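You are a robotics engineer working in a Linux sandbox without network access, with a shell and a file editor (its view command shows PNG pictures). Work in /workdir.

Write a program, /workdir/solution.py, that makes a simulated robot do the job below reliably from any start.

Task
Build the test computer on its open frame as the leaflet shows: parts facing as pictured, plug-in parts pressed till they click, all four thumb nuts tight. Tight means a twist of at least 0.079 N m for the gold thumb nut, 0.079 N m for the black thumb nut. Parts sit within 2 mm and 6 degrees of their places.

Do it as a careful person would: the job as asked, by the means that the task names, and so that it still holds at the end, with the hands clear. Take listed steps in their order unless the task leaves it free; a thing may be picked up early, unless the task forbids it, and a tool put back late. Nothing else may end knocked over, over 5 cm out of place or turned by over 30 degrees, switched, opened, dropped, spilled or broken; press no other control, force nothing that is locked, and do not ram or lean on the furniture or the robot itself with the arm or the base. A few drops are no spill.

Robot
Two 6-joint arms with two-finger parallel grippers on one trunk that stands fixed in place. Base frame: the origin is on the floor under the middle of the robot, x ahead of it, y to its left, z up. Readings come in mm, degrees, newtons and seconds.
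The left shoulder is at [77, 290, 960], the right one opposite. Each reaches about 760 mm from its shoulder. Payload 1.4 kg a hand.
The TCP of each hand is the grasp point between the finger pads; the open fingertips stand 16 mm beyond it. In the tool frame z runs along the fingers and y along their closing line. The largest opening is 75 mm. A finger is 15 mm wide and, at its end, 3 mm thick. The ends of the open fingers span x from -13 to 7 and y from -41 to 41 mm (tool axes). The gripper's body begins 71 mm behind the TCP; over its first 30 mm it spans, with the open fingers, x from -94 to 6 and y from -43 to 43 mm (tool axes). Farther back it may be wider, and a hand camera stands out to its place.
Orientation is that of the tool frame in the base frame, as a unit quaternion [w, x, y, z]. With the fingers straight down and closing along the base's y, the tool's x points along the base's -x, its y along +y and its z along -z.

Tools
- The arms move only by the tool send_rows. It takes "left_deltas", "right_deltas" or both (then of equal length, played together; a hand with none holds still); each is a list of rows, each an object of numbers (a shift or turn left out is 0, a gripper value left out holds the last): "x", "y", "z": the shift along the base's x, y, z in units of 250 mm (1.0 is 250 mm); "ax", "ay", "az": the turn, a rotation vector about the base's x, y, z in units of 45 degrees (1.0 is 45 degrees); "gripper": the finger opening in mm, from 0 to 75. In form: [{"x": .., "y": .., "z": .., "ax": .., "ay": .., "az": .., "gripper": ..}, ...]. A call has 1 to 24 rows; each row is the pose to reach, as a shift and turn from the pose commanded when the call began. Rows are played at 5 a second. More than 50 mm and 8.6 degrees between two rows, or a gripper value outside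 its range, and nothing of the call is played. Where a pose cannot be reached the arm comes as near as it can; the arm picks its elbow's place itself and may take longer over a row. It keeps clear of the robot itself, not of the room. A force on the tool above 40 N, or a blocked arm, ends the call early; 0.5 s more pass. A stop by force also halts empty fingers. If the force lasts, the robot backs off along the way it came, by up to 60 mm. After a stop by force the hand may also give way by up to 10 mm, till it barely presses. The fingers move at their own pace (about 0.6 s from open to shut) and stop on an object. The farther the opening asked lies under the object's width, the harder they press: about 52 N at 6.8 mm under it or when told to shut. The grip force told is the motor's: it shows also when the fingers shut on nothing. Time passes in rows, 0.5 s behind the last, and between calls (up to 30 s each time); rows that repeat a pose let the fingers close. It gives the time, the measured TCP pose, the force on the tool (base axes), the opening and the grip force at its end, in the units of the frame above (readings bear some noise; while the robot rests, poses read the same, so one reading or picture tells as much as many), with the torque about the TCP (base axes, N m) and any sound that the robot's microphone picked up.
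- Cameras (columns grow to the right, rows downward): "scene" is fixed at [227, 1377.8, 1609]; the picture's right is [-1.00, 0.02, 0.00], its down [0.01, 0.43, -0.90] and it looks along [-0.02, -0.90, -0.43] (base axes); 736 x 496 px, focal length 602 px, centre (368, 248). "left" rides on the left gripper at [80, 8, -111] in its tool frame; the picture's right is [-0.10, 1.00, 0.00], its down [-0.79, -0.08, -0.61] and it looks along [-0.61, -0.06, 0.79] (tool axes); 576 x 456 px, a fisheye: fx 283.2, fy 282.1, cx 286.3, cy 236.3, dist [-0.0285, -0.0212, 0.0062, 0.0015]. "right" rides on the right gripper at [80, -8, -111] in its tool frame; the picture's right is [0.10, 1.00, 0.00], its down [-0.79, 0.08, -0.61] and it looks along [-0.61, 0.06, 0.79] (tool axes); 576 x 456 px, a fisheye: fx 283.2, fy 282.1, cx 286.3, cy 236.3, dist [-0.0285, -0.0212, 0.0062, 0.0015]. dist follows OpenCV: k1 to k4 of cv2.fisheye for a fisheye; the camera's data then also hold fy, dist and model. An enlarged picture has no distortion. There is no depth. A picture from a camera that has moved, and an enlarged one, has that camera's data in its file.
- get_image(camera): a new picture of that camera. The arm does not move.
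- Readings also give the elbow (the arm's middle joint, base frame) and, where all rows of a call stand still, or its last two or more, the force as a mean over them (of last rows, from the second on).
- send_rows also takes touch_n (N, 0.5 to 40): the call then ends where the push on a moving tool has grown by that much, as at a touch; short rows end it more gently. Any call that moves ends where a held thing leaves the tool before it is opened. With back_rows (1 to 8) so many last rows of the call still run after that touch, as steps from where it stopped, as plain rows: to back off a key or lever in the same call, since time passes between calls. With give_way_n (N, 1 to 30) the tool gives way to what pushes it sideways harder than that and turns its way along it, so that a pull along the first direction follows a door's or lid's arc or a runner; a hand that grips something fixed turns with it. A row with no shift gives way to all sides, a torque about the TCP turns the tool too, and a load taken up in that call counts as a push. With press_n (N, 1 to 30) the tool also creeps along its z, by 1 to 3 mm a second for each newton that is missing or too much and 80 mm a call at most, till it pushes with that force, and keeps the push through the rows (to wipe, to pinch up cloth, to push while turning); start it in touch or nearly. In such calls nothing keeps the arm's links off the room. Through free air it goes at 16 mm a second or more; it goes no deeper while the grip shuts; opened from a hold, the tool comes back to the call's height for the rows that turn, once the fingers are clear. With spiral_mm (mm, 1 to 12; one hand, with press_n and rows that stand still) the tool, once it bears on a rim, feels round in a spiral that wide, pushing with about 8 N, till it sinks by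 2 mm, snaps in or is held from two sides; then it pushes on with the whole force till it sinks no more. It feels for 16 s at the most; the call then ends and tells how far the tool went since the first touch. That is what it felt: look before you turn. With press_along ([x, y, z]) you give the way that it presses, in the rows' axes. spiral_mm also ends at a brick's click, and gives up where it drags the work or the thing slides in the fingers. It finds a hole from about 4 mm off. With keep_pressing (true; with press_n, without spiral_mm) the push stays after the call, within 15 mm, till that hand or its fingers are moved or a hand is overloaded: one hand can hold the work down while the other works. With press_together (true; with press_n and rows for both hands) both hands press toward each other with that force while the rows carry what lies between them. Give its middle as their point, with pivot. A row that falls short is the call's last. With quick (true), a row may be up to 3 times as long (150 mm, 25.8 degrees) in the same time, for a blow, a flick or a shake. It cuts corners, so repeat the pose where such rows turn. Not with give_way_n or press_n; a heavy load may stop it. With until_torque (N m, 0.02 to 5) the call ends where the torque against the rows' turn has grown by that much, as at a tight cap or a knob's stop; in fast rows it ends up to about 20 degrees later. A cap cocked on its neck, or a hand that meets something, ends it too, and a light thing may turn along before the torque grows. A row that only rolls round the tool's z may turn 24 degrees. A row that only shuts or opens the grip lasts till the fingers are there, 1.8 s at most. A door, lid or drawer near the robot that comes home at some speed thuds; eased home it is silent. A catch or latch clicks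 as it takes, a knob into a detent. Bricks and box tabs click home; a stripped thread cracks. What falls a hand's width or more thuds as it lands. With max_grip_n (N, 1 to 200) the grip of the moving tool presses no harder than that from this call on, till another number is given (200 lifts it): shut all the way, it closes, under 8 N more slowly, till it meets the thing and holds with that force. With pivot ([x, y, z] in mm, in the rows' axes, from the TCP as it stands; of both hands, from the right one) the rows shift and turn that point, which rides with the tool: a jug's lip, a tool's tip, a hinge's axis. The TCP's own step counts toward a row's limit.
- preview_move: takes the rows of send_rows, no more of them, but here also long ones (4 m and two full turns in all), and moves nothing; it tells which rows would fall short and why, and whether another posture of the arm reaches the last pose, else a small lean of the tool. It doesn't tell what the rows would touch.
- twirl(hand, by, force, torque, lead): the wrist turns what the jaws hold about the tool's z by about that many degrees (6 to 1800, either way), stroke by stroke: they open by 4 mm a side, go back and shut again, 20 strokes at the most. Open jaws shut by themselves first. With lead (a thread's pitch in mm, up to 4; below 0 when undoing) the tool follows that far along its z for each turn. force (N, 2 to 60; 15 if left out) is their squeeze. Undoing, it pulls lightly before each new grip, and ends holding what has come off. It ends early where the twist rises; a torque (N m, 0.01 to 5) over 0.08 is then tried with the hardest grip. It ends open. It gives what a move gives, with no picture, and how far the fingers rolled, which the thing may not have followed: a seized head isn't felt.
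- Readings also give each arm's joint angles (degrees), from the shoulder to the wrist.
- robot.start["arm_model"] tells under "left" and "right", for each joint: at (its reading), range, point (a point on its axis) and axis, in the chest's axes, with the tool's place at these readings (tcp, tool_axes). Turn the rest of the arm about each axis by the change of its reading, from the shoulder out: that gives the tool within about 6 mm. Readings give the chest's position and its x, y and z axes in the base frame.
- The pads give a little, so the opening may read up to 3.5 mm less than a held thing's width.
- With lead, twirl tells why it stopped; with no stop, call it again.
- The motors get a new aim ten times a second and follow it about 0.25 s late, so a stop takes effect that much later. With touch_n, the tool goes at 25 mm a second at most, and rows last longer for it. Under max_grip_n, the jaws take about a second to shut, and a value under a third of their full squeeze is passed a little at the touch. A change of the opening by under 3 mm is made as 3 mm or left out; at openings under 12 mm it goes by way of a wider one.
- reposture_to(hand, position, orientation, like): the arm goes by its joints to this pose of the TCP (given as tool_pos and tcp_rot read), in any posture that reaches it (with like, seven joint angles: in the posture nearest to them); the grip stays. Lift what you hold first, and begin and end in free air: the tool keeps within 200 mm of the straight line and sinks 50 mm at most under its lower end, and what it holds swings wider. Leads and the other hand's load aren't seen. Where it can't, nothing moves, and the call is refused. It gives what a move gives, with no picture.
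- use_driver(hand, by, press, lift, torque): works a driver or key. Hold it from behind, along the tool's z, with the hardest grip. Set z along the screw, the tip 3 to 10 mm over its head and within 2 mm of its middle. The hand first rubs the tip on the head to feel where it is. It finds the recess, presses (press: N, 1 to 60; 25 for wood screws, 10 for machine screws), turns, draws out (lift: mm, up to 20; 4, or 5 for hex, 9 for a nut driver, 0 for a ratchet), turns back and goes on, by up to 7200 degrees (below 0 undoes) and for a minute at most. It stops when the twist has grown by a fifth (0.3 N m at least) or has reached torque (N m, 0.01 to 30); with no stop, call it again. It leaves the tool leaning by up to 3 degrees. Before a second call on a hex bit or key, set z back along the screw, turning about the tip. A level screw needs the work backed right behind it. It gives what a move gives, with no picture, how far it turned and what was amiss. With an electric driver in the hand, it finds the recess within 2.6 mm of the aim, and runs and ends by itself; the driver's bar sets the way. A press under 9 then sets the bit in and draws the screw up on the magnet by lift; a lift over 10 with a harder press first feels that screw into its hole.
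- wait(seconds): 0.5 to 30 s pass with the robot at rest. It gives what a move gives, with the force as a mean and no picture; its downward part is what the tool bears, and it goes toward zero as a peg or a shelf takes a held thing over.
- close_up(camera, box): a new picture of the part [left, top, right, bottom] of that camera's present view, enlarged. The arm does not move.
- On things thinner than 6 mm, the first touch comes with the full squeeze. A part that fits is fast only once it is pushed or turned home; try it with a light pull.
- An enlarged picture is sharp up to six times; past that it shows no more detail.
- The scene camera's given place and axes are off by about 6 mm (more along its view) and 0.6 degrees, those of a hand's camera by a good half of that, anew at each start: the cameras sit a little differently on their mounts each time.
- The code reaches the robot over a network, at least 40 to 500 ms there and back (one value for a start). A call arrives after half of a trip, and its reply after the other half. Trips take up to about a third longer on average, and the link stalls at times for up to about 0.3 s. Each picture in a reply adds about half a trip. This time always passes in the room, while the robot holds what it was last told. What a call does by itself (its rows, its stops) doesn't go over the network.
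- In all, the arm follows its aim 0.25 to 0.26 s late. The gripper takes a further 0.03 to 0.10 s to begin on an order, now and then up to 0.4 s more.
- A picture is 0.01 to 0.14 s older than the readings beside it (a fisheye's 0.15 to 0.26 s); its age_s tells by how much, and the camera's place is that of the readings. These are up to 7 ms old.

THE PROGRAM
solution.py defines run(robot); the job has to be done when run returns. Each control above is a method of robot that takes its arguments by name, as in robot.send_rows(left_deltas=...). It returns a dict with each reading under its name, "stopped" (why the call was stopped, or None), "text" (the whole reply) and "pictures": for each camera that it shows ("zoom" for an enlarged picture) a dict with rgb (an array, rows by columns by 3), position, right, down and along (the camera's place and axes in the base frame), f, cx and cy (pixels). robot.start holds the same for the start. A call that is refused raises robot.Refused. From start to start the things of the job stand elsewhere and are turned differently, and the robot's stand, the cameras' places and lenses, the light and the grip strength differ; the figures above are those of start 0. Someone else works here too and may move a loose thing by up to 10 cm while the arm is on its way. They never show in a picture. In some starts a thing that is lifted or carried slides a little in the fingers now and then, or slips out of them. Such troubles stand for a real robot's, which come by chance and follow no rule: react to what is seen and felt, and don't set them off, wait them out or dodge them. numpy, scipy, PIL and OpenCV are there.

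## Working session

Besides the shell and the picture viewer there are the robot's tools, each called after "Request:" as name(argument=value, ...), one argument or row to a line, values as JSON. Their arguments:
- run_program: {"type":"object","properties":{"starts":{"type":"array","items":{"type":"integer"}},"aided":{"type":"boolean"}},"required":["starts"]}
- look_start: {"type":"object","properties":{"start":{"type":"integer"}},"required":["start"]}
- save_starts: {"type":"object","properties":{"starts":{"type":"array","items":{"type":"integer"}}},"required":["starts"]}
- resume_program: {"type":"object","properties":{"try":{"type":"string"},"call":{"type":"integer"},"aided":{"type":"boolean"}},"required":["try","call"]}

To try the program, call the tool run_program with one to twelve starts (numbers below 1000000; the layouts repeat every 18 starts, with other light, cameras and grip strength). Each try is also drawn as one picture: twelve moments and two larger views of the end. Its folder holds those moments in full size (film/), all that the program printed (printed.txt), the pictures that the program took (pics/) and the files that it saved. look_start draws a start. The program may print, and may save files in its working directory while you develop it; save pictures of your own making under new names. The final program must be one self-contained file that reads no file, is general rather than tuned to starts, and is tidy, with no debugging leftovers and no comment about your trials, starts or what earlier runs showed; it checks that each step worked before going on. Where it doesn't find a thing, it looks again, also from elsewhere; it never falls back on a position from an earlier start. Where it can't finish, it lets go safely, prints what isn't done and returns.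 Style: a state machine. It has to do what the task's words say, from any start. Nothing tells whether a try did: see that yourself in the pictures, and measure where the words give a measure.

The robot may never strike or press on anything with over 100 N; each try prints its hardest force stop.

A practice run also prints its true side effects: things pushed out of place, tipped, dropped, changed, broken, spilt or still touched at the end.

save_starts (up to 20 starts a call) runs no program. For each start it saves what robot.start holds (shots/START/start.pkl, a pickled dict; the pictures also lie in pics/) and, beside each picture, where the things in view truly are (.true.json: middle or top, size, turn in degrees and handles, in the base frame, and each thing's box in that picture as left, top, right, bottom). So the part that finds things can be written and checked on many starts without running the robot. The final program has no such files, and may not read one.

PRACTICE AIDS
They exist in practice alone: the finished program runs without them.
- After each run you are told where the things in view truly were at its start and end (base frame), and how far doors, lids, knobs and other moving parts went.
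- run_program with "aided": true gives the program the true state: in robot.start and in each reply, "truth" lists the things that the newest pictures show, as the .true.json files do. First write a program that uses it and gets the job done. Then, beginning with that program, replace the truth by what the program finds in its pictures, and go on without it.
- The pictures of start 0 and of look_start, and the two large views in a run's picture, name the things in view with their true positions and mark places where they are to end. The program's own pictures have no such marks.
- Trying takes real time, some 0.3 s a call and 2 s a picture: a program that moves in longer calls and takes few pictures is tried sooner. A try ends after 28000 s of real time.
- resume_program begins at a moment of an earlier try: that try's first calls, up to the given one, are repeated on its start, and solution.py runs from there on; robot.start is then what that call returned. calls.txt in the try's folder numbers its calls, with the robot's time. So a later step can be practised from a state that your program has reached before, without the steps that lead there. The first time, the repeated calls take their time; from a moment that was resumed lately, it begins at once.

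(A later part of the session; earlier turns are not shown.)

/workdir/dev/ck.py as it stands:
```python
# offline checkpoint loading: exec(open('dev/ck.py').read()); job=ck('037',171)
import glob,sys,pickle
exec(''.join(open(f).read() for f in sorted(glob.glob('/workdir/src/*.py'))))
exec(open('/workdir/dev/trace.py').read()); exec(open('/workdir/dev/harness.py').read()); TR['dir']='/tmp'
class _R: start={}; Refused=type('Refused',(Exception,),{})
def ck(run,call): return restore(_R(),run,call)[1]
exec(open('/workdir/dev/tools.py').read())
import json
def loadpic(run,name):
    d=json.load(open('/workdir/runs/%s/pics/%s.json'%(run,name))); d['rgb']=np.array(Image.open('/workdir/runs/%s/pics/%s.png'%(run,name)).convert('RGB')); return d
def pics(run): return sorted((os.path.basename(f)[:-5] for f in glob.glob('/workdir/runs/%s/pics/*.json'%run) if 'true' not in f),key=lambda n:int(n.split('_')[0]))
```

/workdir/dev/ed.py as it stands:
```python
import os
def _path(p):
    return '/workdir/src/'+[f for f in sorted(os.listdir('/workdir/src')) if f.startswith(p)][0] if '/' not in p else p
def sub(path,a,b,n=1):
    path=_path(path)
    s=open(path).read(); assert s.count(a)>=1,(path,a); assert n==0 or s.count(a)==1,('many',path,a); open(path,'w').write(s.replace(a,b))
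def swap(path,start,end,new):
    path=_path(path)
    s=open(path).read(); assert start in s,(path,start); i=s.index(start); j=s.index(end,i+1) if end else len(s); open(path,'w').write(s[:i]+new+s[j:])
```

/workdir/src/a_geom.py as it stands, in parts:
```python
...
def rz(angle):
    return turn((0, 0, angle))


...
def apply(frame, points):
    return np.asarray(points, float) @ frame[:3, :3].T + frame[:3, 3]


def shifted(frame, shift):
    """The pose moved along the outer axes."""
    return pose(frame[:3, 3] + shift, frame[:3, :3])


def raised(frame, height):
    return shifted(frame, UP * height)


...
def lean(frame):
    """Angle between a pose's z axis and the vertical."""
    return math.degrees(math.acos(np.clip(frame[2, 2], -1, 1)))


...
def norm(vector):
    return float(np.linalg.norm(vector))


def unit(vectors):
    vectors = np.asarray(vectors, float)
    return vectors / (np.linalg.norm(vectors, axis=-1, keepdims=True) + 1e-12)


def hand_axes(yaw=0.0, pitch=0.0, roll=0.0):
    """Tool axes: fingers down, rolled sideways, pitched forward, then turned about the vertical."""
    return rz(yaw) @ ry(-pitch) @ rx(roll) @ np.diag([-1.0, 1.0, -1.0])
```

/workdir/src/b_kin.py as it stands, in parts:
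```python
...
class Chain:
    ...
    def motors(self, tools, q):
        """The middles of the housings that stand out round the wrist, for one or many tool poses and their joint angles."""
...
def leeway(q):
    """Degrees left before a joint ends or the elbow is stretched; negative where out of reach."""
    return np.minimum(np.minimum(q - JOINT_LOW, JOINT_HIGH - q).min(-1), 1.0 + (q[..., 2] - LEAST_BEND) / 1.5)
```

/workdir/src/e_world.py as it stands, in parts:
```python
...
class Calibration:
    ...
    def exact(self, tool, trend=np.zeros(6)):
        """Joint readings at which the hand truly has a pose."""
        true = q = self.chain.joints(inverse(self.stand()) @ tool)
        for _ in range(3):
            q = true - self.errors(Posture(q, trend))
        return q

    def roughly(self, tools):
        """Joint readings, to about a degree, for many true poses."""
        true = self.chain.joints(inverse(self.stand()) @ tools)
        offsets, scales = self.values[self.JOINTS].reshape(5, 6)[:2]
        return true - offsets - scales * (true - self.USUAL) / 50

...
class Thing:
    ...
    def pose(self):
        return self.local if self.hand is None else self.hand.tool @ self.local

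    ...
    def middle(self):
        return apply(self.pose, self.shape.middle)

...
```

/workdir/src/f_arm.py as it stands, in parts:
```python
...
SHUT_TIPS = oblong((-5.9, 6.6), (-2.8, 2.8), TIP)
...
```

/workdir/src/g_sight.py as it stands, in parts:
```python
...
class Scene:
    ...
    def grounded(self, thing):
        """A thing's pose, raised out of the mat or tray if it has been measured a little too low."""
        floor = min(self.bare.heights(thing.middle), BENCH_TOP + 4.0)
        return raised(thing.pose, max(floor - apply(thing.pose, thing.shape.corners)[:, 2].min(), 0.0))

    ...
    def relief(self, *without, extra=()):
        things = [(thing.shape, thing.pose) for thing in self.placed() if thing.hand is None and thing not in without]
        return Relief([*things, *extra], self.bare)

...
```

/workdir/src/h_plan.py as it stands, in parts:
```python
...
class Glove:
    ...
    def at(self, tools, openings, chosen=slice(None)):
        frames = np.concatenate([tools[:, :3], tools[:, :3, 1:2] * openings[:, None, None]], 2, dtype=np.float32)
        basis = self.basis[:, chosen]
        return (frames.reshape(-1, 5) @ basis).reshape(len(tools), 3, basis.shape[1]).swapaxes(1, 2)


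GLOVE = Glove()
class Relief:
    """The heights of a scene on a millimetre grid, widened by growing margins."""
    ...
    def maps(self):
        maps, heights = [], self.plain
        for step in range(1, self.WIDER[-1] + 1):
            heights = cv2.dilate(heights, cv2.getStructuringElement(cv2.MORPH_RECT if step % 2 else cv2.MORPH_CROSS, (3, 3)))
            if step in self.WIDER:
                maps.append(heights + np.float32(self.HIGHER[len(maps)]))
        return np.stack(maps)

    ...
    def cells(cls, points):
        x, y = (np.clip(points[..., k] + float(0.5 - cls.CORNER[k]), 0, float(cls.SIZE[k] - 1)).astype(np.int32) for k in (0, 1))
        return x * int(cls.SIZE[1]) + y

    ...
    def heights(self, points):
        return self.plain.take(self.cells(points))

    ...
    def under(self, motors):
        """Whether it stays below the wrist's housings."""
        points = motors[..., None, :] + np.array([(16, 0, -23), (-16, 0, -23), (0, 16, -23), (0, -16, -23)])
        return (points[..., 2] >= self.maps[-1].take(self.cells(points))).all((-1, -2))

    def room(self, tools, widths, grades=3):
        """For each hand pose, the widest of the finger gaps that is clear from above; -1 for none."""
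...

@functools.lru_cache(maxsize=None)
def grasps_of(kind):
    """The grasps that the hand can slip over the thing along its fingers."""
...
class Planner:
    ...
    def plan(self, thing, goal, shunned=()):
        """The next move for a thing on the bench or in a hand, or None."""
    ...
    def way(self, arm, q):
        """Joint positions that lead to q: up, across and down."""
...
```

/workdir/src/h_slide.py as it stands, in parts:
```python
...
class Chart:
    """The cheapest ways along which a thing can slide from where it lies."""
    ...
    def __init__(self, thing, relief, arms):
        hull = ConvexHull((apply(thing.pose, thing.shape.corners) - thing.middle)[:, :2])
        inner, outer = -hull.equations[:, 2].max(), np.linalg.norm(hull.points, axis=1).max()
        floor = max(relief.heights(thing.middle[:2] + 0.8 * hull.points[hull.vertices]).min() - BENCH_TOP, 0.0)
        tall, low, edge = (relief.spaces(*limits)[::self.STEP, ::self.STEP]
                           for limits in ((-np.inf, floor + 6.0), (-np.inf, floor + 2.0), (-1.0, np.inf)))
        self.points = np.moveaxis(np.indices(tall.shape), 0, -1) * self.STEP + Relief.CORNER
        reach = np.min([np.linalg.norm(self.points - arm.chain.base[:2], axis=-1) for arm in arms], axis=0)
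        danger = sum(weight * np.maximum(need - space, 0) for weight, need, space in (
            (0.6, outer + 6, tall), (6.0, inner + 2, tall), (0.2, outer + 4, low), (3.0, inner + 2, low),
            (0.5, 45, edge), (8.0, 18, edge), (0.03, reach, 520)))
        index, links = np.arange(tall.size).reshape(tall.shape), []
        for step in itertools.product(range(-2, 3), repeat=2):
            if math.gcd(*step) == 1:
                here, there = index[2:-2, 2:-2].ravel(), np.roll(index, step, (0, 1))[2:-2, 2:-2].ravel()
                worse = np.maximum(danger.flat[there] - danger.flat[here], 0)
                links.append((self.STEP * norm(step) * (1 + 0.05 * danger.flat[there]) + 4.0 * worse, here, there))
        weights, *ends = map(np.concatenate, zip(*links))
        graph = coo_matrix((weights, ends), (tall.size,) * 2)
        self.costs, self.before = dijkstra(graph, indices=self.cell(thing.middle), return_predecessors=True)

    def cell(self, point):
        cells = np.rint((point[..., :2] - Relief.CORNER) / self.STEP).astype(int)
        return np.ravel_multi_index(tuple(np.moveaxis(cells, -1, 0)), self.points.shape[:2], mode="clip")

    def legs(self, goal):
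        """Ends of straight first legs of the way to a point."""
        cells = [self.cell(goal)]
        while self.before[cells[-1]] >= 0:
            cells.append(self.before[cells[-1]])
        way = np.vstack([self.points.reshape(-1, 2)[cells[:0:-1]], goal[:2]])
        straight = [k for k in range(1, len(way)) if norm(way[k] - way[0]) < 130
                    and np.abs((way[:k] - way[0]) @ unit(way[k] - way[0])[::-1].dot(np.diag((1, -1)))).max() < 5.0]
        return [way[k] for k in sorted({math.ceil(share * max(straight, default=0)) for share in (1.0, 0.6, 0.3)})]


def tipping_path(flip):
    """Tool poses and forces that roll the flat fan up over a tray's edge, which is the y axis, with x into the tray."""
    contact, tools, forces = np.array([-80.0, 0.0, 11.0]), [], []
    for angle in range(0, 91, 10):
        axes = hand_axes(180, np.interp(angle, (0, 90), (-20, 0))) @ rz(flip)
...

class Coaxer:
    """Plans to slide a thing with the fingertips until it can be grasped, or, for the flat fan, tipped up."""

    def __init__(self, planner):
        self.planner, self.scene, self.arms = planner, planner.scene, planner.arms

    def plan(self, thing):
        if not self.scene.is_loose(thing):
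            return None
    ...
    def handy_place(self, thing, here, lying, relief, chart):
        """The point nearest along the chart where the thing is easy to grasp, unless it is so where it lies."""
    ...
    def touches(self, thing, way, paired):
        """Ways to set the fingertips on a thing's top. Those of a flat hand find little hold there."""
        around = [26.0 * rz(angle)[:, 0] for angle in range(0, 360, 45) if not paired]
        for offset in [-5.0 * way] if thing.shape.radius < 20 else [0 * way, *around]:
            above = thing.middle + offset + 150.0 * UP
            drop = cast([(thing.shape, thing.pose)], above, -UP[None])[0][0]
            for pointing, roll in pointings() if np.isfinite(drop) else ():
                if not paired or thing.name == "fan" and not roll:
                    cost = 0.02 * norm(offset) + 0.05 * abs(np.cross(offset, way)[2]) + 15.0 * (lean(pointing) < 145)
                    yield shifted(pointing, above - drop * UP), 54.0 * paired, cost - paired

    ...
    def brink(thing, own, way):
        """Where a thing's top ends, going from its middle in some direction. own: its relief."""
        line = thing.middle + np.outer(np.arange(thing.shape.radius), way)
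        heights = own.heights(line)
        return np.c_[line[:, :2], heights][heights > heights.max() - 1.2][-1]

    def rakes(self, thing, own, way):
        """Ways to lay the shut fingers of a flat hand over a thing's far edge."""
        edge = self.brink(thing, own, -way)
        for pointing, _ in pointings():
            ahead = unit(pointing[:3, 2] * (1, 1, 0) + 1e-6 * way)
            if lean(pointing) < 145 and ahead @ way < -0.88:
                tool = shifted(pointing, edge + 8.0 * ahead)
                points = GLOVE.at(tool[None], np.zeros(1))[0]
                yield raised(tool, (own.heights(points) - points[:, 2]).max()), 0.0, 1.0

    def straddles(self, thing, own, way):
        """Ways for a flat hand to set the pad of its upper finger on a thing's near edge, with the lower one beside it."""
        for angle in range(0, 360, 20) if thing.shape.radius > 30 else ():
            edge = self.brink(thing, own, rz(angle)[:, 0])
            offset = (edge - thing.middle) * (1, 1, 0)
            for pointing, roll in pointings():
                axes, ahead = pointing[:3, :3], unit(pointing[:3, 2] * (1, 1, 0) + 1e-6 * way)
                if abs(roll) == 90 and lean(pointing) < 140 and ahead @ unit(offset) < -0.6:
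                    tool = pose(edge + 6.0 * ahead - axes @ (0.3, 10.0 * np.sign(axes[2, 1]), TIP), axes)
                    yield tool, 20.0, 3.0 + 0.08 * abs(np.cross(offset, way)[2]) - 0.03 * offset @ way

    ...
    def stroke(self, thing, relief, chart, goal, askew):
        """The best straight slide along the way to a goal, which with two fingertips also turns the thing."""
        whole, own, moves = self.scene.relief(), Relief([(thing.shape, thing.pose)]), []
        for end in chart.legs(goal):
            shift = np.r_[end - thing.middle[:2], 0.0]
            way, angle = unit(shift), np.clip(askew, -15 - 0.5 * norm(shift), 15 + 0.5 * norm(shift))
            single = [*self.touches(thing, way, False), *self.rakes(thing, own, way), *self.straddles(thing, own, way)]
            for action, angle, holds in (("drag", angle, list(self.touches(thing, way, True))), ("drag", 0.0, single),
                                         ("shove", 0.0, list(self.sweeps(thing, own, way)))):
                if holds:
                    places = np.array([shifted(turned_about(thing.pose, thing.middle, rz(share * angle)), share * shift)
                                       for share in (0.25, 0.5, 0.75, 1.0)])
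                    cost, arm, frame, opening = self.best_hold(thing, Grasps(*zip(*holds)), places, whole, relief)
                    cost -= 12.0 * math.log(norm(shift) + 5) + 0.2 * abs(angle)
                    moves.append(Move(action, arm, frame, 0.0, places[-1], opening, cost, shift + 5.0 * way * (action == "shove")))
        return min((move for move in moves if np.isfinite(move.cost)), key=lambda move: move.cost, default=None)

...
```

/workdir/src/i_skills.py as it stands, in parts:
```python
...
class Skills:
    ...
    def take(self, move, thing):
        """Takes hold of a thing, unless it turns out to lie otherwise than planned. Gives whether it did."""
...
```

```bash
cd /workdir && cat > /tmp/e1.py <<'EOF'
exec(open('/workdir/dev/ck.py').read())
job=ck('064_start38',715)
np.set_printoptions(precision=1,suppress=True,linewidth=200)
t=job.thing; sc=job.scene; A=sc.arms[0]; P=job.planner
print(A.calibration.values.round(1))
rel=sc.relief(); relief=sc.relief(t); own=Relief([(t.shape,t.pose)])
for over in (8,6,4):
  for pitch in (55,60,64,68):
    for roll in (45,60,75,90,-45,-60,-75,-90):
        row=''
        for yaw in range(-40,31,5):
            axes=hand_axes(yaw,pitch)@rz(roll); tips=SHUT_TIPS@axes.T
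            pt=pose(-tips[tips[:,2]<tips[:,2].min()+.3].mean(0),axes); ahead=rz(yaw)[:,0]
            tool=shifted(pt,Coaxer.brink(t,own,ahead)+over*ahead); pts=GLOVE.at(tool[None],np.zeros(1))[0]
            tool=raised(tool,(own.heights(pts)-pts[:,2]).max())
            T=np.array([raised(tool,3.5),shifted(tool,-8*ahead),shifted(tool,-25*ahead)])
            q=A.calibration.roughly(T); r=leeway(q).min()>1
            c=(relief.room(T,np.zeros(3),1)>=0).all(); u=relief.under(A.chain.motors(T,q)).all()
            row+='#' if r and c and u else 'c' if r and not c else 'u' if r else '.' if c and u else ' '
        print(over,pitch,'%4d'%roll,'|'+row+'|', 'tip h %.1f'%(apply(tool,SHUT_TIPS)[:,2].min()-740))
EOF
OMP_NUM_THREADS=1 python3 /tmp/e1.py | grep -v "|  *|"
```

```text
[-24.3  18.1   5.    0.2  -1.1   0.6   0.3   1.1  -0.4  -5.    0.8   6.7  -0.3  -0.2  -0.2   0.4  -0.1  -0.    0.    0.3   0.1   2.2   1.3   4.9  -0.1  -0.   -0.    0.   -0.   -0.   -0.   -0.   -0.
  -0.1  -0.    0.    0.2   0.4  -1.9   0.2  -0.1  -0.1]
8 55   45 |..     ....    | tip h 10.0
8 55   60 |...............| tip h 10.3
8 55   75 |.....     .....| tip h 10.4
8 55   90 |            ...| tip h 10.5
8 55  -45 |...   .........| tip h 10.0
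8 55  -60 |...............| tip h 10.3
8 55  -75 |........    ...| tip h 10.4
8 55  -90 |......         | tip h 10.5
8 60   60 |...     ....   | tip h 11.1
8 60   75 |. .       .....| tip h 11.2
8 60   90 |  ccc       ...| tip h 11.3
8 60  -45 |          .....| tip h 10.8
8 60  -60 |.    ....     .| tip h 11.1
8 60  -75 |........       | tip h 11.2
8 60  -90 |......  cccc   | tip h 11.3
8 64   60 |..ccc   ...    | tip h 11.8
8 64   75 |cccccc    .....| tip h 11.9
8 64   90 |ccccccc     ...| tip h 12.0
8 64  -60 |.     ...cc    | tip h 11.8
8 64  -75 | .......ccccc  | tip h 11.9
8 64  -90 | .     cccccc  | tip h 12.0
8 68   45 |  cccc         | tip h 12.2
8 68   60 |ccccccc        | tip h 12.5
8 68   75 |ccccccc        | tip h 12.6
8 68   90 |cccccccc       | tip h 12.7
8 68  -45 |       cccc    | tip h 12.2
8 68  -60 |       cccccc  | tip h 12.5
8 68  -75 |       ccccccc | tip h 12.6
8 68  -90 |      cccccccc | tip h 12.7
6 55   45 |..     ....   .| tip h 11.2
6 55   60 |...............| tip h 11.4
6 55   75 |.....  .. .....| tip h 11.4
6 55   90 |            ...| tip h 11.3
6 55  -45 |...   .........| tip h 11.6
6 55  -60 |...............| tip h 11.7
6 55  -75 |........    ...| tip h 11.8
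6 55  -90 |......         | tip h 11.8
6 60   60 |...     ....   | tip h 11.9
6 60   75 |..#cc     .....| tip h 12.4
6 60   90 | ccccc      ...| tip h 12.3
6 60  -45 |          .....| tip h 12.1
6 60  -60 |.    ....     .| tip h 12.3
6 60  -75 |........  c    | tip h 12.4
6 60  -90 |.....   cccc   | tip h 12.4
6 64   60 |..cccc  ...    | tip h 12.8
6 64   75 |ccccccc   .....| tip h 12.9
6 64   90 |ccccccc     ...| tip h 12.8
6 64  -60 |.     ..cccc   | tip h 12.7
6 64  -75 |  .....#cccccc | tip h 12.8
6 64  -90 |      cccccccc | tip h 12.8
6 68   45 |  ccccc        | tip h 12.6
6 68   60 |ccccccc        | tip h 13.3
6 68   75 |cccccccc       | tip h 13.4
6 68   90 |cccccccc       | tip h 13.3
6 68  -45 |       ccccc   | tip h 13.0
6 68  -60 |       ccccccc | tip h 13.2
6 68  -75 |      cccccccc | tip h 13.4
6 68  -90 |      cccccccc | tip h 13.3
4 55   45 |..     ....   .| tip h 11.6
4 55   60 |...............| tip h 11.8
4 55   75 |...............| tip h 12.6
4 55   90 |.   .       ...| tip h 12.3
4 55  -45 |...   .........| tip h 12.5
4 55  -60 |...............| tip h 12.5
4 55  -75 |...............| tip h 12.6
4 55  -90 |.....        ..| tip h 12.2
4 60   60 |...     ....   | tip h 12.8
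4 60   75 |..#cc     .....| tip h 12.9
4 60   90 | cccccc     ...| tip h 12.5
4 60  -45 |          .....| tip h 12.7
4 60  -60 |.    ....     .| tip h 12.8
4 60  -75 |........ ccc   | tip h 12.9
4 60  -90 |.....  cccccc  | tip h 12.8
4 64   45 |   cc          | tip h 12.6
4 64   60 |.#cccc  ...    | tip h 13.0
4 64   75 |ccccccc   .....| tip h 13.1
4 64   90 |cccccccc    ...| tip h 12.9
4 64  -60 |.     . cccc   | tip h 13.0
4 64  -75 | ......#cccccc | tip h 13.1
4 64  -90 |      cccccccc | tip h 13.2
4 68   45 | cccccc        | tip h 13.2
4 68   60 |cccccccc       | tip h 13.3
4 68   75 |cccccccc       | tip h 13.4
4 68   90 |cccccccc       | tip h 13.4
4 68  -45 |      cccccc   | tip h 13.2
4 68  -60 |      cccccccc | tip h 13.3
4 68  -75 |      ccccccccc| tip h 13.4
4 68  -90 |     ccccccccc | tip h 13.5
```

```bash
cd /workdir && cat > /tmp/e1.py <<'EOF'
exec(open('/workdir/dev/ck.py').read())
job=ck('064_start38',715)
np.set_printoptions(precision=0,suppress=True,linewidth=200)
t=job.thing; sc=job.scene; A=sc.arms[0]; P=job.planner
rel=sc.relief(); relief=sc.relief(t); own=Relief([(t.shape,t.pose)])
for over in (7,):
  for pitch in (60,62,64,66):
    for roll in (60,68,75,90,-60,-68,-75,-90):
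        for yaw in range(-40,31,5):
            axes=hand_axes(yaw,pitch)@rz(roll); tips=SHUT_TIPS@axes.T
            pt=pose(-tips[tips[:,2]<tips[:,2].min()+.3].mean(0),axes); ahead=rz(yaw)[:,0]
            tool=shifted(pt,Coaxer.brink(t,own,ahead)+over*ahead); pts=GLOVE.at(tool[None],np.zeros(1))[0]
            tool=raised(tool,(own.heights(pts)-pts[:,2]).max())
            T=np.array([raised(tool,3.5),shifted(tool,-8*ahead),shifted(tool,-20*ahead)])
            q=A.calibration.roughly(T); r=leeway(q).min()>1
            if not r: continue
            pts=GLOVE.at(T,np.zeros(3)); out=[]
            for k in (0,2,3):
                cl=pts[...,2]-relief.maps[k].take(relief.cells(pts))+relief.HIGHER[k]; i=np.unravel_index(cl.argmin(),cl.shape)
                out.append('%5.1f %s'%(cl.min(),GLOVE.points[i[1]]))
            if float(out[0][:5])>0: print(over,pitch,'%4d'%roll,yaw,'J3 %.0f'%q[:,2].min(),out)
EOF
OMP_NUM_THREADS=1 python3 /tmp/e1.py; grep -n -A28 "^def trays" src/d_*.py
```

```text
7 60   75 -30 J3 32 ['  4.5 [-27. -43. -62.]', '  4.5 [-27. -43. -62.]', '  4.5 [-27. -43. -62.]']
7 60   75 -25 J3 33 ['  4.9 [-27. -43. -62.]', '  1.1 [-10. -43. -62.]', '  1.1 [-10. -43. -62.]']
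7 62   68 -30 J3 34 ['  6.6 [-27. -43. -62.]', '  6.6 [-27. -43. -62.]', '  1.0 [-10. -43. -62.]']
7 62   68 -25 J3 34 ['  6.6 [-27. -43. -62.]', '  1.0 [-10. -43. -62.]', '  1.0 [-10. -43. -62.]']
7 62   68 -20 J3 33 ['  1.4 [-10. -43. -62.]', '  1.4 [-10. -43. -62.]', '  1.4 [-10. -43. -62.]']
7 62   75 -35 J3 33 ['  5.5 [-44. -43. -62.]', '  1.6 [-27. -43. -62.]', '  1.6 [-27. -43. -62.]']
7 62   75 -30 J3 37 ['  1.9 [-27. -43. -62.]', '  1.9 [-27. -43. -62.]', '  1.9 [-27. -43. -62.]']
7 62   75 -25 J3 37 ['  2.2 [-27. -43. -62.]', ' -1.6 [-10. -43. -62.]', ' -1.6 [-10. -43. -62.]']
7 62  -75 0 J3 33 ['  9.8 [  7.  43. -62.]', ' -6.1 [  7.  43. -62.]', ' -6.1 [  7.  43. -62.]']
7 64   60 -30 J3 34 ['  6.1 [  95.  -20. -101.]', '  2.4 [-10. -43. -62.]', '  1.4 [  81.  -20. -112.]']
7 64   60 -25 J3 35 ['  1.4 [  81.  -20. -112.]', '  1.4 [  81.  -20. -112.]', ' -9.8 [  95.  -20. -101.]']
7 64   68 -35 J3 34 ['  3.9 [-27. -43. -62.]', '  3.9 [-27. -43. -62.]', '  3.9 [-27. -43. -62.]']
7 64   68 -30 J3 38 ['  4.0 [-27. -43. -62.]', '  4.0 [-27. -43. -62.]', ' -1.6 [-10. -43. -62.]']
7 64   68 -25 J3 39 ['  4.4 [-27. -43. -62.]', ' -1.3 [-10. -43. -62.]', ' -1.3 [-10. -43. -62.]']
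7 64   75 -40 J3 33 ['  3.2 [-44. -43. -62.]', '  3.2 [-44. -43. -62.]', '  2.8 [-27. -43. -62.]']
7 64   75 -35 J3 37 ['  3.0 [-44. -43. -62.]', ' -0.9 [-27. -43. -62.]', ' -0.9 [-27. -43. -62.]']
7 64  -60 5 J3 34 ['  9.9 [  95.   20. -101.]', ' -5.4 [  7.  43. -62.]', ' -5.4 [  7.  43. -62.]']
7 64  -68 0 J3 35 ['  8.4 [  7.  43. -62.]', '  6.9 [  7.  26. -62.]', ' -7.5 [  7.  43. -62.]']
7 64  -75 -5 J3 32 ['  7.1 [  7.  43. -62.]', '  7.1 [  7.  43. -62.]', '  6.2 [  7.  26. -62.]']
7 64  -75 0 J3 37 ['  7.1 [  7.  43. -62.]', ' -8.8 [  7.  43. -62.]', ' -8.8 [  7.  43. -62.]']
7 66   60 -35 J3 34 ['  1.7 [  95.  -20. -101.]', '  1.7 [  95.  -20. -101.]', '  1.7 [  95.  -20. -101.]']
7 66   60 -30 J3 38 ['  1.8 [  95.  -20. -101.]', ' -0.3 [-10. -43. -62.]', ' -3.1 [  81.  -20. -112.]']
7 66   68 -40 J3 34 ['  5.9 [  7. -43. -62.]', '  5.9 [  7. -43. -62.]', '  1.5 [-27. -43. -62.]']
7 66   68 -35 J3 37 ['  1.4 [-27. -43. -62.]', '  1.4 [-27. -43. -62.]', '  1.4 [-27. -43. -62.]']
7 66   68 -30 J3 41 ['  1.4 [-27. -43. -62.]', '  1.4 [-27. -43. -62.]', ' -4.3 [-10. -43. -62.]']
7 66   68 -25 J3 42 ['  1.8 [-27. -43. -62.]', ' -4.0 [-10. -43. -62.]', ' -4.0 [-10. -43. -62.]']
7 66   75 -40 J3 37 ['  0.6 [-44. -43. -62.]', '  0.6 [-44. -43. -62.]', '  0.1 [-27. -43. -62.]']
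7 66   75 -35 J3 40 ['  0.5 [-44. -43. -62.]', ' -3.5 [-27. -43. -62.]', ' -3.5 [-27. -43. -62.]']
7 66  -60 -5 J3 32 ['  1.7 [  95.   20. -101.]', '  1.7 [  95.   20. -101.]', '  1.7 [  95.   20. -101.]']
7 66  -60 0 J3 36 ['  5.7 [  95.   20. -101.]', '  5.6 [  7.  26. -62.]', '  5.6 [  7.  26. -62.]']
7 66  -60 5 J3 38 ['  5.6 [  7.  26. -62.]', ' -8.0 [  7.  43. -62.]', ' -8.0 [  7.  43. -62.]']
7 66  -68 -5 J3 34 ['  5.8 [  7.  43. -62.]', '  5.8 [  7.  43. -62.]', '  4.4 [  7.  26. -62.]']
7 66  -68 0 J3 38 ['  4.4 [  7.  26. -62.]', '  4.4 [  7.  26. -62.]', '-10.1 [  7.  43. -62.]']
7 66  -75 -5 J3 36 ['  4.4 [  7.  43. -62.]', '  4.4 [  7.  43. -62.]', '  3.7 [  7.  26. -62.]']
7 66  -75 0 J3 40 ['  3.7 [  7.  26. -62.]', '-11.5 [  7.  43. -62.]', '-11.5 [  7.  43. -62.]']
src/d_models.py:217:def trays():
src/d_models.py-218-    return [(board_tray_model(), pose()), (rack_model(), pose(RACK_AT))]
```

```bash
cd /workdir && mkdir -p old/ctx26 && cp src/*.py old/ctx26/ && cat > /tmp/ed1.py <<'EOF'
exec(open('/workdir/dev/ed.py').read())
swap('h_slide','@functools.lru_cache(maxsize=None)\ndef pointings():','class Coaxer:','''def pointed(yaw, pitch, roll):
    """The pose of a shut hand whose lowest point is the origin."""
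    axes = hand_axes(yaw, pitch) @ rz(roll)
    tips = SHUT_TIPS @ axes.T
    return pose(-tips[tips[:, 2] < tips[:, 2].min() + 0.3].mean(0), axes)


@functools.lru_cache(maxsize=None)
def pointings():
    """Such poses for all ways to hold the hand, each with its roll."""
    ways = itertools.product(range(-90, 91, 15), (0, 15, 30, 45, 55, 64), (0, 60, -60, 90, -90, 115, -115))
    return [(pointed(*way), way[2]) for way in ways]


''')
swap('h_slide','    def rakes(self','    def straddles','''    def rakes(self, thing, own, way):
        """Ways to lay the shut fingers of a flat hand over a thing's far edge."""
        edge, bearing = self.brink(thing, own, -way), math.degrees(math.atan2(-way[1], -way[0]))
        ways = itertools.product(range(-24, 25, 4), (45, 55, 61, 64, 66), (0, 60, -60, 70, -70, 90, -90), (8.0, 6.0))
        for aside, pitch, roll, over in ways if abs(bearing) < 100 else ():
            tool = shifted(pointed(bearing + aside, pitch, roll), edge + over * rz(bearing + aside)[:, 0])
            points = GLOVE.at(tool[None], np.zeros(1))[0]
            yield raised(tool, (own.heights(points) - points[:, 2]).max()), 0.0, 9.0 - over + abs(aside) / 15
''' + '\n')
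sub('h_slide','+ 15.0 * (lean(pointing) < 145)','+ 40.0 * (lean(pointing) < 145)')
EOF
python3 /tmp/ed1.py; cat > /tmp/e1.py <<'EOF'
exec(open('/workdir/dev/ck.py').read())
np.set_printoptions(precision=0,suppress=True,linewidth=200)
L=open('/workdir/runs/064_start38/printed.txt').read()
for c in [int(x) for x in re.findall(r'checkpoint (\d+) coax',L)]:
    job=ck('064_start38',c); t=job.thing; t0=time.time()
    co=Coaxer(job.planner); m=co.plan(t)
    relief=job.scene.relief(t); here=job.scene.grounded(t); chart=Chart(t,relief,job.arms)
    goal=co.handy_place(t,here,here,relief,chart)
    s=''
    if m:
        tool=t.pose@m.grasp; s='%s c%.0f p%.0f roll%.0f yaw%.0f tipz %.0f shift %s J3 %.0f'%(m.action,m.cost,180-lean(tool),math.degrees(math.atan2(tool[2,1],-tool[2,0])),math.degrees(math.atan2(tool[1,2],tool[0,2])),apply(tool,SHUT_TIPS)[:,2].min()-740,m.shift,m.arm.calibration.exact(tool)[2])
    print(c,t.middle,lean(t.pose),'goal',goal,s,'%.1fs'%(time.time()-t0))
EOF
OMP_NUM_THREADS=1 python3 /tmp/e1.py
```

```text
268 [531. 389. 748.] 89.99999999990999 goal None  0.5s
284 [493. 390. 749.] 8.537736462515939e-07 goal None  0.5s
303 [467. 235. 760.] 0.507619874660152 goal None  0.3s
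715 [761. 214. 747.] 0.1748741850384427 goal [705 285] drag c-28 p61 roll70 yaw-28 tipz 12 shift [-46.  51.   0.] J3 35 1.3s
752 [763. 211. 747.] 1.1247989949894182 goal [675 135] drag c6 p64 roll-60 yaw0 tipz 15 shift [-48.  34.   0.] J3 40 1.2s
771 [764. 211. 748.] 1.033654129350334 goal [705 285] drag c-22 p64 roll70 yaw-34 tipz 14 shift [-29.  29.   0.] J3 35 1.3s
821 [765. 211. 747.] 0.7605366806352254 goal [705 285] drag c5 p64 roll60 yaw-30 tipz 14 shift [-50.  54.   0.] J3 39 1.2s
844 [ 469. -359.  763.] 0.5889796146232185 goal None  0.3s
844 [ 469. -359.  763.] 0.5889796146232185 goal None  0.3s
844 [ 469. -359.  763.] 0.5889796146232185 goal None  0.3s
844 [ 469. -359.  763.] 0.5889796146232185 goal None  0.3s
844 [ 469. -359.  763.] 0.5889796146232185 goal None  0.3s
844 [ 469. -359.  763.] 0.5889796146232185 goal None  0.3s
844 [ 469. -359.  763.] 0.5889796146232185 goal None  0.3s
844 [ 469. -359.  763.] 0.5889796146232185 goal None  0.3s
```

```bash
cd /workdir && cat > /tmp/ed1.py <<'EOF'
exec(open('/workdir/dev/ed.py').read())
sub('h_slide','''        self.costs, self.before = dijkstra(graph, indices=self.cell(thing.middle), return_predecessors=True)
''','''        self.costs, self.before = dijkstra(graph, indices=self.cell(thing.middle), return_predecessors=True)
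        self.start, self.homeward = thing.middle[:2], min(((arm.chain.base - thing.middle)[:2] for arm in arms), key=norm)
''')
sub('h_slide','''        return [way[k] for k in sorted({math.ceil(share * max(straight, default=0)) for share in (1.0, 0.6, 0.3)})]
''','''        return [way[k] for k in sorted({math.ceil(share * max(straight, default=0)) for share in (1.0, 0.6, 0.3)})]

    def inward(self):
        """Ends of short free legs toward the nearer arm, for a thing at the edge of its reach."""
        ends = [(length, self.start + length * unit(self.homeward)) for length in (12.0, 24.0)]
        return [end for length, end in ends if norm(self.homeward) > 660 and self.costs[self.cell(end)] < 1.5 * length + 10]
''')
sub('h_slide','for end in chart.legs(goal):','for end in chart.legs(goal) + chart.inward():')
sub('h_slide','(own.heights(points) - points[:, 2]).max()), 0.0, 9.0 - over + abs(aside) / 15','(own.heights(points) - points[:, 2]).max() + 2.0), 0.0, 1.0 + 2.0 * (8.0 - over) + abs(aside) / 15')
sub('h_slide','(8.0, 6.0))','(8.0, 6.0, 4.5))')
EOF
python3 /tmp/ed1.py; sed -i 's/for c in \[.*/for c in (715,752,771,821):/' /tmp/e1.py; OMP_NUM_THREADS=1 python3 /tmp/e1.py; awk '/checkpoint 821/,/checkpoint 845/' runs/064_start38/printed.txt | cut -c1-200 | grep -v "^guess" | head -30;  awk '/checkpoint 25[0-9]/,/checkpoint 367/' runs/064_start38/printed.txt | cut -c1-200 | grep -v "^guess" | head -90
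```

```text
715 [761. 214. 747.] 0.1748741850384427 goal [705 285] drag c-32 p64 roll70 yaw-28 tipz 14 shift [-46.  51.   0.] J3 39 1.8s
752 [763. 211. 747.] 1.1247989949894182 goal [675 135] drag c-29 p64 roll70 yaw-31 tipz 14 shift [-48.  34.   0.] J3 35 1.7s
771 [764. 211. 748.] 1.033654129350334 goal [705 285] drag c-28 p64 roll70 yaw-28 tipz 15 shift [-49.  54.   0.] J3 37 1.8s
821 [765. 211. 747.] 0.7605366806352254 goal [705 285] drag c-25 p64 roll70 yaw-27 tipz 14 shift [-50.  54.   0.] J3 37 1.8s
== checkpoint 821 coax black nut t=1726 real=2157
coax black nut drag left -19.88 0.0 [-49.73  54.18   0.  ] [714.9  264.99 739.65]
== checkpoint 821 drag black nut t=1726 real=2158
swinging [-0.05  0.3  -0.58  0.41 -0.14 -0.05]
183 meas black nut     ok  q0.53 s0.75 c0.37 n193 su1.2 tw[ 4.7 -0.2 -1.6  0.9 -0.  -0.5] @[769.3 210.7 738.1]
hole black nut 14.85 1.0057997 0.43
   cand [(0.34, 90), (0.34, 90)] 0.5 1.0 0.56
184 iden black nut     BAD q0.34 s0.33 c0.36 n456 su1.2 tw[ -0.4   1.6   0.8   0.   -0.1 -11.1] @[770.3 209.2 747.5]
dragged [-49.73  54.18   0.  ] [-57.24  51.05 -11.78] [ 2.3 -2.1  1.7]
swinging [-0.07  0.09 -0.3   0.43 -0.14 -0.17]
185 meas black nut     BAD q0.23 s0.22 c0.24 n152 su5.4 tw[ 25.9 -17.4   9.3  -0.6  -1.4   1.5] @[741.  247.5 749. ]
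== checkpoint 839 search black nut t=1764 real=2189
   cand [(0.0, 1)] -1.91 1.08 0.76
186 iden black nut     BAD q0.00 s0.00 c0.01 n171 su0.0 tw[-0.   0.  -0.  -0.1  0.1  0. ] @[714.9 265.  739.6]
   cand [(0.58, 99), (0.6, 84), (0.59, 31), (0.61, 89), (0.62, 90), (0.61, 90), (0.52, 0), (0.41, 180)] 0.63 1.08 0.55
187 iden black nut     ok  q0.62 s0.70 c0.54 n105 su1.3 tw[  3.9  -2.3  -3.2   0.1   0.1 -11. ] @[770.3 210.4 743.5]
hole black nut 14.85 1.01857 0.73
choose black nut
== checkpoint 844 coax black nut t=1770 real=2201
== checkpoint 844 make_room black nut t=1770 real=2201
Trouble in 'make_room': the black nut cannot be got hold of
== checkpoint 844 recover black nut t=1770 real=2201
choose black nut
== checkpoint 844 coax black nut t=1770 real=2201
== checkpoint 844 make_room black nut t=1770 real=2202
Trouble in 'make_room': the black nut cannot be got hold of
== checkpoint 844 recover black nut t=1770 real=2202
choose black nut
== checkpoint 844 coax black nut t=1770 real=2202
== checkpoint 844 make_room black nut t=1770 real=2202
== checkpoint 251 arrange button t=419 real=527
pull (46.740369064914354, 6.121837003386243) left [-33.81   9.06   0.  ] [-78.   98.   29.1]
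== checkpoint 251 draw button t=419 real=527
075 meas frame         ok  q0.77 s0.74 c0.80 n617 su0.5 tw[-0.1 -0.1  0.5 -0.   0.   0.1] @[525.9  10.8 740.5]
076 meas frame         ok  q0.76 s0.75 c0.78 n576 su0.5 tw[-0.2 -0.1 -0.3  0.1  0.  -0. ] @[525.7  10.9 739.8]
close_on miss [-0.46 -0.49  0.73]
gripped 8.2 8.5
drawn [-33.81   9.06   0.  ] [-50.25   5.46   1.33] (49.77178834196179, 4.3778424801579146) [ 7.6 -4.3 -8.8] 8.2
077 meas frame         ok  q0.77 s0.75 c0.80 n591 su2.1 tw[-8.  -7.7 -0.1  0.   0.1 -4.7] @[488.9  20.5 739.9]
== checkpoint 265 arrange button t=445 real=552
choose mainboard pick left 15.47 40.7 [-0.   -0.26 -0.97] [613.66 262.72 761.57]
== checkpoint 265 pick mainboard t=445 real=553
078 meas mainboard     ok  q0.67 s0.64 c0.69 n516 su5.0 tw[ 9.2  2.2  2.   0.2 -0.8 -0. ] @[623.  264.9 763.5]
choose mainboard
== checkpoint 268 coax mainboard t=452 real=559
== checkpoint 268 make_room mainboard t=452 real=559
== checkpoint 268 pick button t=452 real=559
079 meas button        ok  q0.68 s0.81 c0.57 n494 su0.8 tw[-1.2  0.7 -1.   0.1  0.1  0.1] @[519.3 390.  747. ]
080 meas button        ok  q0.62 s0.77 c0.49 n550 su0.4 tw[-0.4  0.2  0.  -0.   0.   0.1] @[519.7 389.9 747.8]
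close_on miss [ 0.73 -0.16 -0.47]
gripped 15.1 16.0
choose button deliver left 6.68 29.4 [ 0.26  0.   -0.97] [489.45 180.   752.  ]
== checkpoint 277 deliver button t=471 real=575
== checkpoint 277 put_down button t=471 real=575
081 meas button        ok  q0.71 s0.77 c0.65 n390 su0.6 tw[ 0.9 -0.   0.1 -0.1 -0.1  0.1] @[489.8 180.6 773.4]
choose mainboard
== checkpoint 284 coax mainboard t=486 real=590
== checkpoint 284 make_room mainboard t=486 real=590
== checkpoint 284 pick heat sink t=486 real=590
082 meas heat sink     ok  q0.73 s0.69 c0.76 n477 su0.8 tw[-1.6 -0.1 -0.2  0.3  0.2 -0.5] @[491.5 389.7 739.8]
083 meas heat sink     ok  q0.56 s0.61 c0.51 n489 su0.6 tw[-0.3  0.   0.4  0.  -0.  -0. ] @[492.2 389.8 740.4]
close_on miss [-0.08  0.56  1.17]
close_on miss [0.75 1.23 2.34]
close_on miss [-0.79 -1.11 -1.84]
close_on miss [-0.14  0.35 -0.28]
gripped 19.1 20.0
choose heat sink deliver left 0.59 33.4 [-0.  0. -1.] [500. 390. 740.]
== checkpoint 296 deliver heat sink t=512 real=609
== checkpoint 296 put_down heat sink t=512 real=610
084 meas heat sink     ok  q0.60 s0.63 c0.58 n456 su0.4 tw[ 0.  -0.4  0.4 -0.1 -0.1  0.2] @[500.4 389.  763.2]
choose mainboard
== checkpoint 303 coax mainboard t=525 real=622
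== checkpoint 303 make_room mainboard t=525 real=622
== checkpoint 303 pick contact frame t=525 real=625
085 meas contact frame ok  q0.74 s0.72 c0.75 n624 su2.5 tw[-3.1 -2.8  0.8 -0.2  0.6 -0.6] @[464.4 232.2 757. ]
086 meas contact frame ok  q0.69 s0.67 c0.72 n665 su1.1 tw[-0.8 -0.3  0.1  0.1  0.2 -0. ] @[465.8 233.6 756.5]
close_on miss [-0.64 -2.32  0.38]
close_on miss [-0.28 -0.18  0.95]
close_on miss [ 1.1  -0.47 -0.56]
gripped 17.2 18.0
choose contact frame hand_over right 22.26 23.0 [ 0.25  0.59 -0.76] [371.96 -46.12 961.72]
== checkpoint 313 hand_over contact frame t=547 real=642
087 meas contact frame ok  q0.72 s0.72 c0.73 n576 su0.7 tw[-0.   0.1  0.2 -0.3 -0.2  0.7] @[370.2 -44.8 962.2]
088 meas contact frame ok  q0.65 s0.70 c0.60 n300 su1.9 tw[-4.3  3.8  4.4  0.4  0.5 -0.3] @[365.8 -41.1 966.6]
089 meas contact frame ok  q0.64 s0.76 c0.54 n276 su0.6 tw[-0.   0.2 -0.4  0.   0.1  0. ] @[368.6 -43.8 963. ]
close_on miss [ 0.19 -2.44  0.77]
close_on miss [-0.18 -0.4  -0.27]
gripped 6.0 7.0
choose contact frame deliver right 7.44 20.4 [ 0.5   0.   -0.87] [ 590.  -453.5  767. ]
== checkpoint 327 deliver contact frame t=578 real=674
== checkpoint 327 put_down contact frame t=578 real=674
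090 meas contact frame ok  q0.72 s0.82 c0.62 n208 su0.4 tw[ 0.1 -0.  -0.1  0.1 -0.3  0.3] @[ 589.8 -453.8  789.5]
choose mainboard pick left 39.82 40.7 [ 0.04 -0.5  -0.86] [616.7  263.1  761.46]
== checkpoint 335 pick mainboard t=596 real=690
091 meas mainboard     ok  q0.70 s0.69 c0.71 n499 su2.2 tw[ 3.3  2.   0.6  0.3 -0.3  0.2] @[620.1 265.2 762.1]
092 meas mainboard     ok  q0.69 s0.66 c0.71 n468 su0.9 tw[ 0.1 -0.2 -0.5 -0.  -0.  -0. ] @[618.  263.5 761. ]
close_on miss [ 0.36 -0.22 -0.12]
gripped 26.9 27.3
choose mainboard deliver left 8.29 40.7 [ 0.04 -0.51 -0.86] [488.31  40.65 762.16]
== checkpoint 344 deliver mainboard t=616 real=707
093 meas frame         ok  q0.78 s0.81 c0.76 n403 su2.5 tw[ 4.4 -1.6  2.  -0.1 -0.7 -0. ] @[492.9  19.  742.1]
094 meas mainboard     ok  q0.68 s0.65 c0.70 n426 su0.6 tw[-0.1 -0.4 -0.4 -0.1  0.1 -0.2] @[484.3  43.3 783. ]
095 meas frame         ok  q0.75 s0.81 c0.69 n399 su0.5 tw[-0.   0.1 -0.1  0.   0.  -0. ] @[489.5  20.1 739.9]
096 meas mainboard     ok  q0.67 s0.65 c0.70 n427 su0.2 tw[-0.  -0.   0.   0.1 -0.   0. ] @[487.8  40.3 774.2]
hover [-1.95  0.23] 10.92 13.04 [ 0.05  0.05 -0.06 -0.46  0.32 -0.05]
hover [-2.01 -0.64] 11.02 12.78 [-0.08  0.05 -0.05 -0.34  0.25 -0.16]
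hover [-1.64 -1.28] 12.17 13.15 [ 0.01  0.01  0.1  -0.32  0.3   0.31]
hover [-1.82  0.47] 11.37 12.84 [-0.01  0.16 -0.28 -0.05  0.19 -0.3 ]
lower [-1.52 -1.89] [10.28 11.06] [-1.7  2.3 -0.5] 
bear 4.0 [-1.42  0.48] [ 9.11 10.05] [ 1.6 -1.1  0.2] 
stir [-1.73  1.77] [0.77 2.57] [ 2.1 -0.7 -1. ] 
witness [ 37.79  14.29 118.15  26.65  92.57   6.62]
097 meas frame         ok  q0.76 s0.79 c0.74 n453 su1.2 tw[ 0.4  0.6  0.1  0.2 -0.1  0. ] @[490.   20.7 740.1]
098 meas mainboard     ok  q0.67 s0.64 c0.70 n423 su0.5 tw[-0.  -0.   0.  -0.  -0.1 -0. ] @[489.3  41.3 764.5]
099 meas frame         ok  q0.59 s0.55 c0.65 n415 su1.7 tw[ 3.3  4.   2.5  0.2 -0.5  0.2] @[493.   24.2 742.5]
100 meas mainboard     ok  q0.66 s0.70 c0.63 n354 su1.2 tw[-0.4 -0.6 -0.8 -0.1 -0.4  0.2] @[488.9  41.  763.7]
in touch [0.14 0.53] [0.61 3.01]
lower [ 1.4  -1.72] [1.37 2.68] [-2.3  0.6 -1.2] 
bear 5.0 [ 1.23 -0.85] [0.74 1.92] [-1.1  0.1  1.7] 
== checkpoint 364 check mainboard t=661 real=765
```

```bash
cd /workdir && sed -n '/^class Match/,/^class Pattern/p' src/c_vision.py | head -190; grep -n -B2 -A8 '"mainboard"' src/d_parts.py | head -60
```

```text
class Match:
    """The pose of a shape in some views, found from a guess and its covariance (twists about the shape's middle)."""

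    def __init__(self, views, shape, guess, covariance, others=(), most=400):
        self.views, self.shape, self.guess, self.others, self.most = views, shape, guess, others, most
        self.middle = apply(guess, shape.middle)
        self.prior = self.covariance = covariance
        self.twist, self.support, self.count, self.slopes = np.zeros(6), 0.0, 0, np.zeros((1, 6))

    @property
    def frame(self):
        return twisted(self.guess, self.middle, self.twist)

    @property
    def surprise(self):
        return math.sqrt(self.twist @ np.linalg.solve(self.prior, self.twist))

    @property
    def doubt(self):
        """How far from the guess its edges may be, in millimetres."""
        return math.sqrt(np.mean((self.slopes @ self.prior * self.slopes).sum(1)))

    @property
    def moved(self):
        """How far from the guess its edges are, in millimetres."""
        return math.sqrt(np.mean((self.slopes @ self.twist) ** 2))

    def outlines(self, most):
        found = [Outline(view, self.shape, self.frame, self.others, most) for view in self.views]
        return [outline for outline in found if len(outline.points) >= 4]

    def colouring(self):
        """How well the colours agree at the fitted pose."""
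        patterns = [Pattern(view, self.shape, self.frame, self.others) for view in self.views]
        seen = [pattern.own.sum() * 1.0 for pattern in patterns]
        return sum(p.rate(self.frame[None])[0] * n for p, n in zip(patterns, seen)) / (sum(seen) + 1)

    def solve(self):
        """Searches as widely as the covariance asks for, then draws the shape onto the edges."""
        outlines = self.outlines(120)
        if not outlines:
            return self
        self.slopes = np.vstack([outline.slopes(self.middle) * outline.grain for outline in outlines])
        if self.doubt < 0.8:
            return self.refine(3.0 * self.doubt)
        trials = []
        for twist in self.search(outlines, self.slopes, self.doubt):
            trial = copy.copy(self)
            trial.twist = twist
            trials.append(trial.refine(max(1.8, 0.15 * self.doubt)))
        return max(trials, key=lambda trial: trial.support - 0.004 * trial.surprise ** 2)

    def search(self, outlines, slopes, doubt):
        """Promising twists, by drawing ever closer samples round the best ones."""
        random = np.random.default_rng(0)
        root = np.linalg.cholesky(self.prior)
        sizes, ways = np.linalg.eigh(root.T @ slopes.T @ slopes @ root / len(slopes))
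        root, sizes = root @ ways, np.sqrt(np.maximum(sizes, 1e-6))
        across = int(np.clip(self.shape.radius / 8, 18, 50))
        patterns = [Pattern(outline.view, self.shape, self.guess, self.others, across) for outline in outlines]
        best, width = np.zeros((1, 6)), 1.3 * doubt
        finest = max(0.5, min(outline.grain for outline in outlines))
        while True:
            steps = random.normal(size=(400, 6)) * np.minimum(width / sizes, 1.3 / len(best) ** 0.3)
            draws = np.vstack([best, best[random.integers(len(best), size=400)] + steps * random.uniform(0.3, 1, (400, 1))])
            frames = twisted(self.guess, self.middle, draws @ root.T)
            scores = sum(outline.rate(frames, 0.2 * width) for outline in outlines)
            scores += sum(pattern.rate(frames) for pattern in patterns) * min(width / finest / 3, 2.0)
            scores = scores / len(outlines) - 0.002 * (draws ** 2).sum(1)
            order = np.argsort(-scores)
            best = draws[spaced(draws * sizes, order, 0.35 * width, 8)]
            width *= 0.8 if doubt > 8 else 0.55
            if width < finest:
                close = order[scores[order] > 0.88 * scores.max()]
                return draws[spaced(draws * sizes, close if len(close) else order, 2 * finest, 2)] @ root.T

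    def refine(self, reach):
        """Draws the shape onto the edges that lie within a reach in millimetres."""
        prior = np.linalg.inv(self.prior)
        while True:
            outlines = self.outlines(self.most)
            if not outlines:
                self.support, self.count, self.covariance = 0.0, 0, self.prior
                return self
            lines = []
            for outline in outlines:
                wide = max(reach / outline.grain, 3.0)
                offsets = np.linspace(-wide - 1, wide + 1, int(min(4 * wide, 40)) // 2 * 2 + 5)
                scores = outline.profiles(offsets, max(0.8, min(wide / 6, 0.5 / outline.grain)))
                lines.append((outline.slopes(self.middle + self.twist[:3]), *peaks(scores, offsets), outline, wide))
            step = np.zeros(6)
            for narrow in (0.6, 0.6, 0.45, 0.45, 0.3, 0.3, 0.25):
                information, pull, found, total = prior.copy(), -prior @ self.twist, 0.0, 0.0
                for rows, scores, places, outline, wide in lines:
                    weight, width = outline.weight, max(narrow * wide, 0.9)
                    chance = scores * np.exp(-0.5 * ((places - (rows @ step)[:, None]) / width) ** 2)
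                    mass = chance.sum(1)
                    target = (chance * places).sum(1) / (mass + 1e-12)
                    trust = weight * mass / (mass + 0.05)
                    scale = trust / (max(1.0, weight.sum() / 40.0) * (0.7 * width) ** 2 + outline.model_error)
                    information += (rows.T * scale) @ rows
                    pull += rows.T @ (scale * target)
                    found, total = found + trust.sum(), total + weight.sum()
                step = np.linalg.solve(information, pull)
            self.twist = self.twist + step
            self.support, self.count, self.covariance = found / total, int(total), np.linalg.inv(information)
            finest = 3.0 * min(outline.grain for outline in outlines)
            if reach <= finest:
                return self
            reach = max(reach / 2.2, 0.9 * finest)
96-    return {
97-        "frame": Kind(frame_model(), (60, 61, 61), 24.0, spacers),
98:        "mainboard": Kind(board_model(), GREEN, 3.4, board, centre=(15, 0, 5)),
99-        "gold nut": nut_kind(GOLD),
100-        "black nut": nut_kind(BLACK),
101-        "processor": Kind(processor_model(), (SILVER, GREEN, SCARLET), 0.3, processor),
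102-        "contact frame": Kind(contact_frame_model(), RED, 0.3, contact_frame, 2),
103-        "heat sink": Kind(heat_sink_model(), (34, 57, 96), 0.1, square_pinches(20, (0, 17.9)), 4, (0, 0, 7)),
104-        "power module": Kind(power_model(), ((175, 148, 50), GREY), 0.3, [Pinch((-8, 0.2, 24), ALONG_Y, 8.1, 30, 25),
105-                                                                          Pinch((0, 0, 5.5), ALONG_X, 50, 8, 11, (6.5,))]),
106-        "memory": Kind(memory_model(), (94, 72, 140), 0.3, [Pinch((0, 0, 20), ALONG_X, 7, 129, 24),
```

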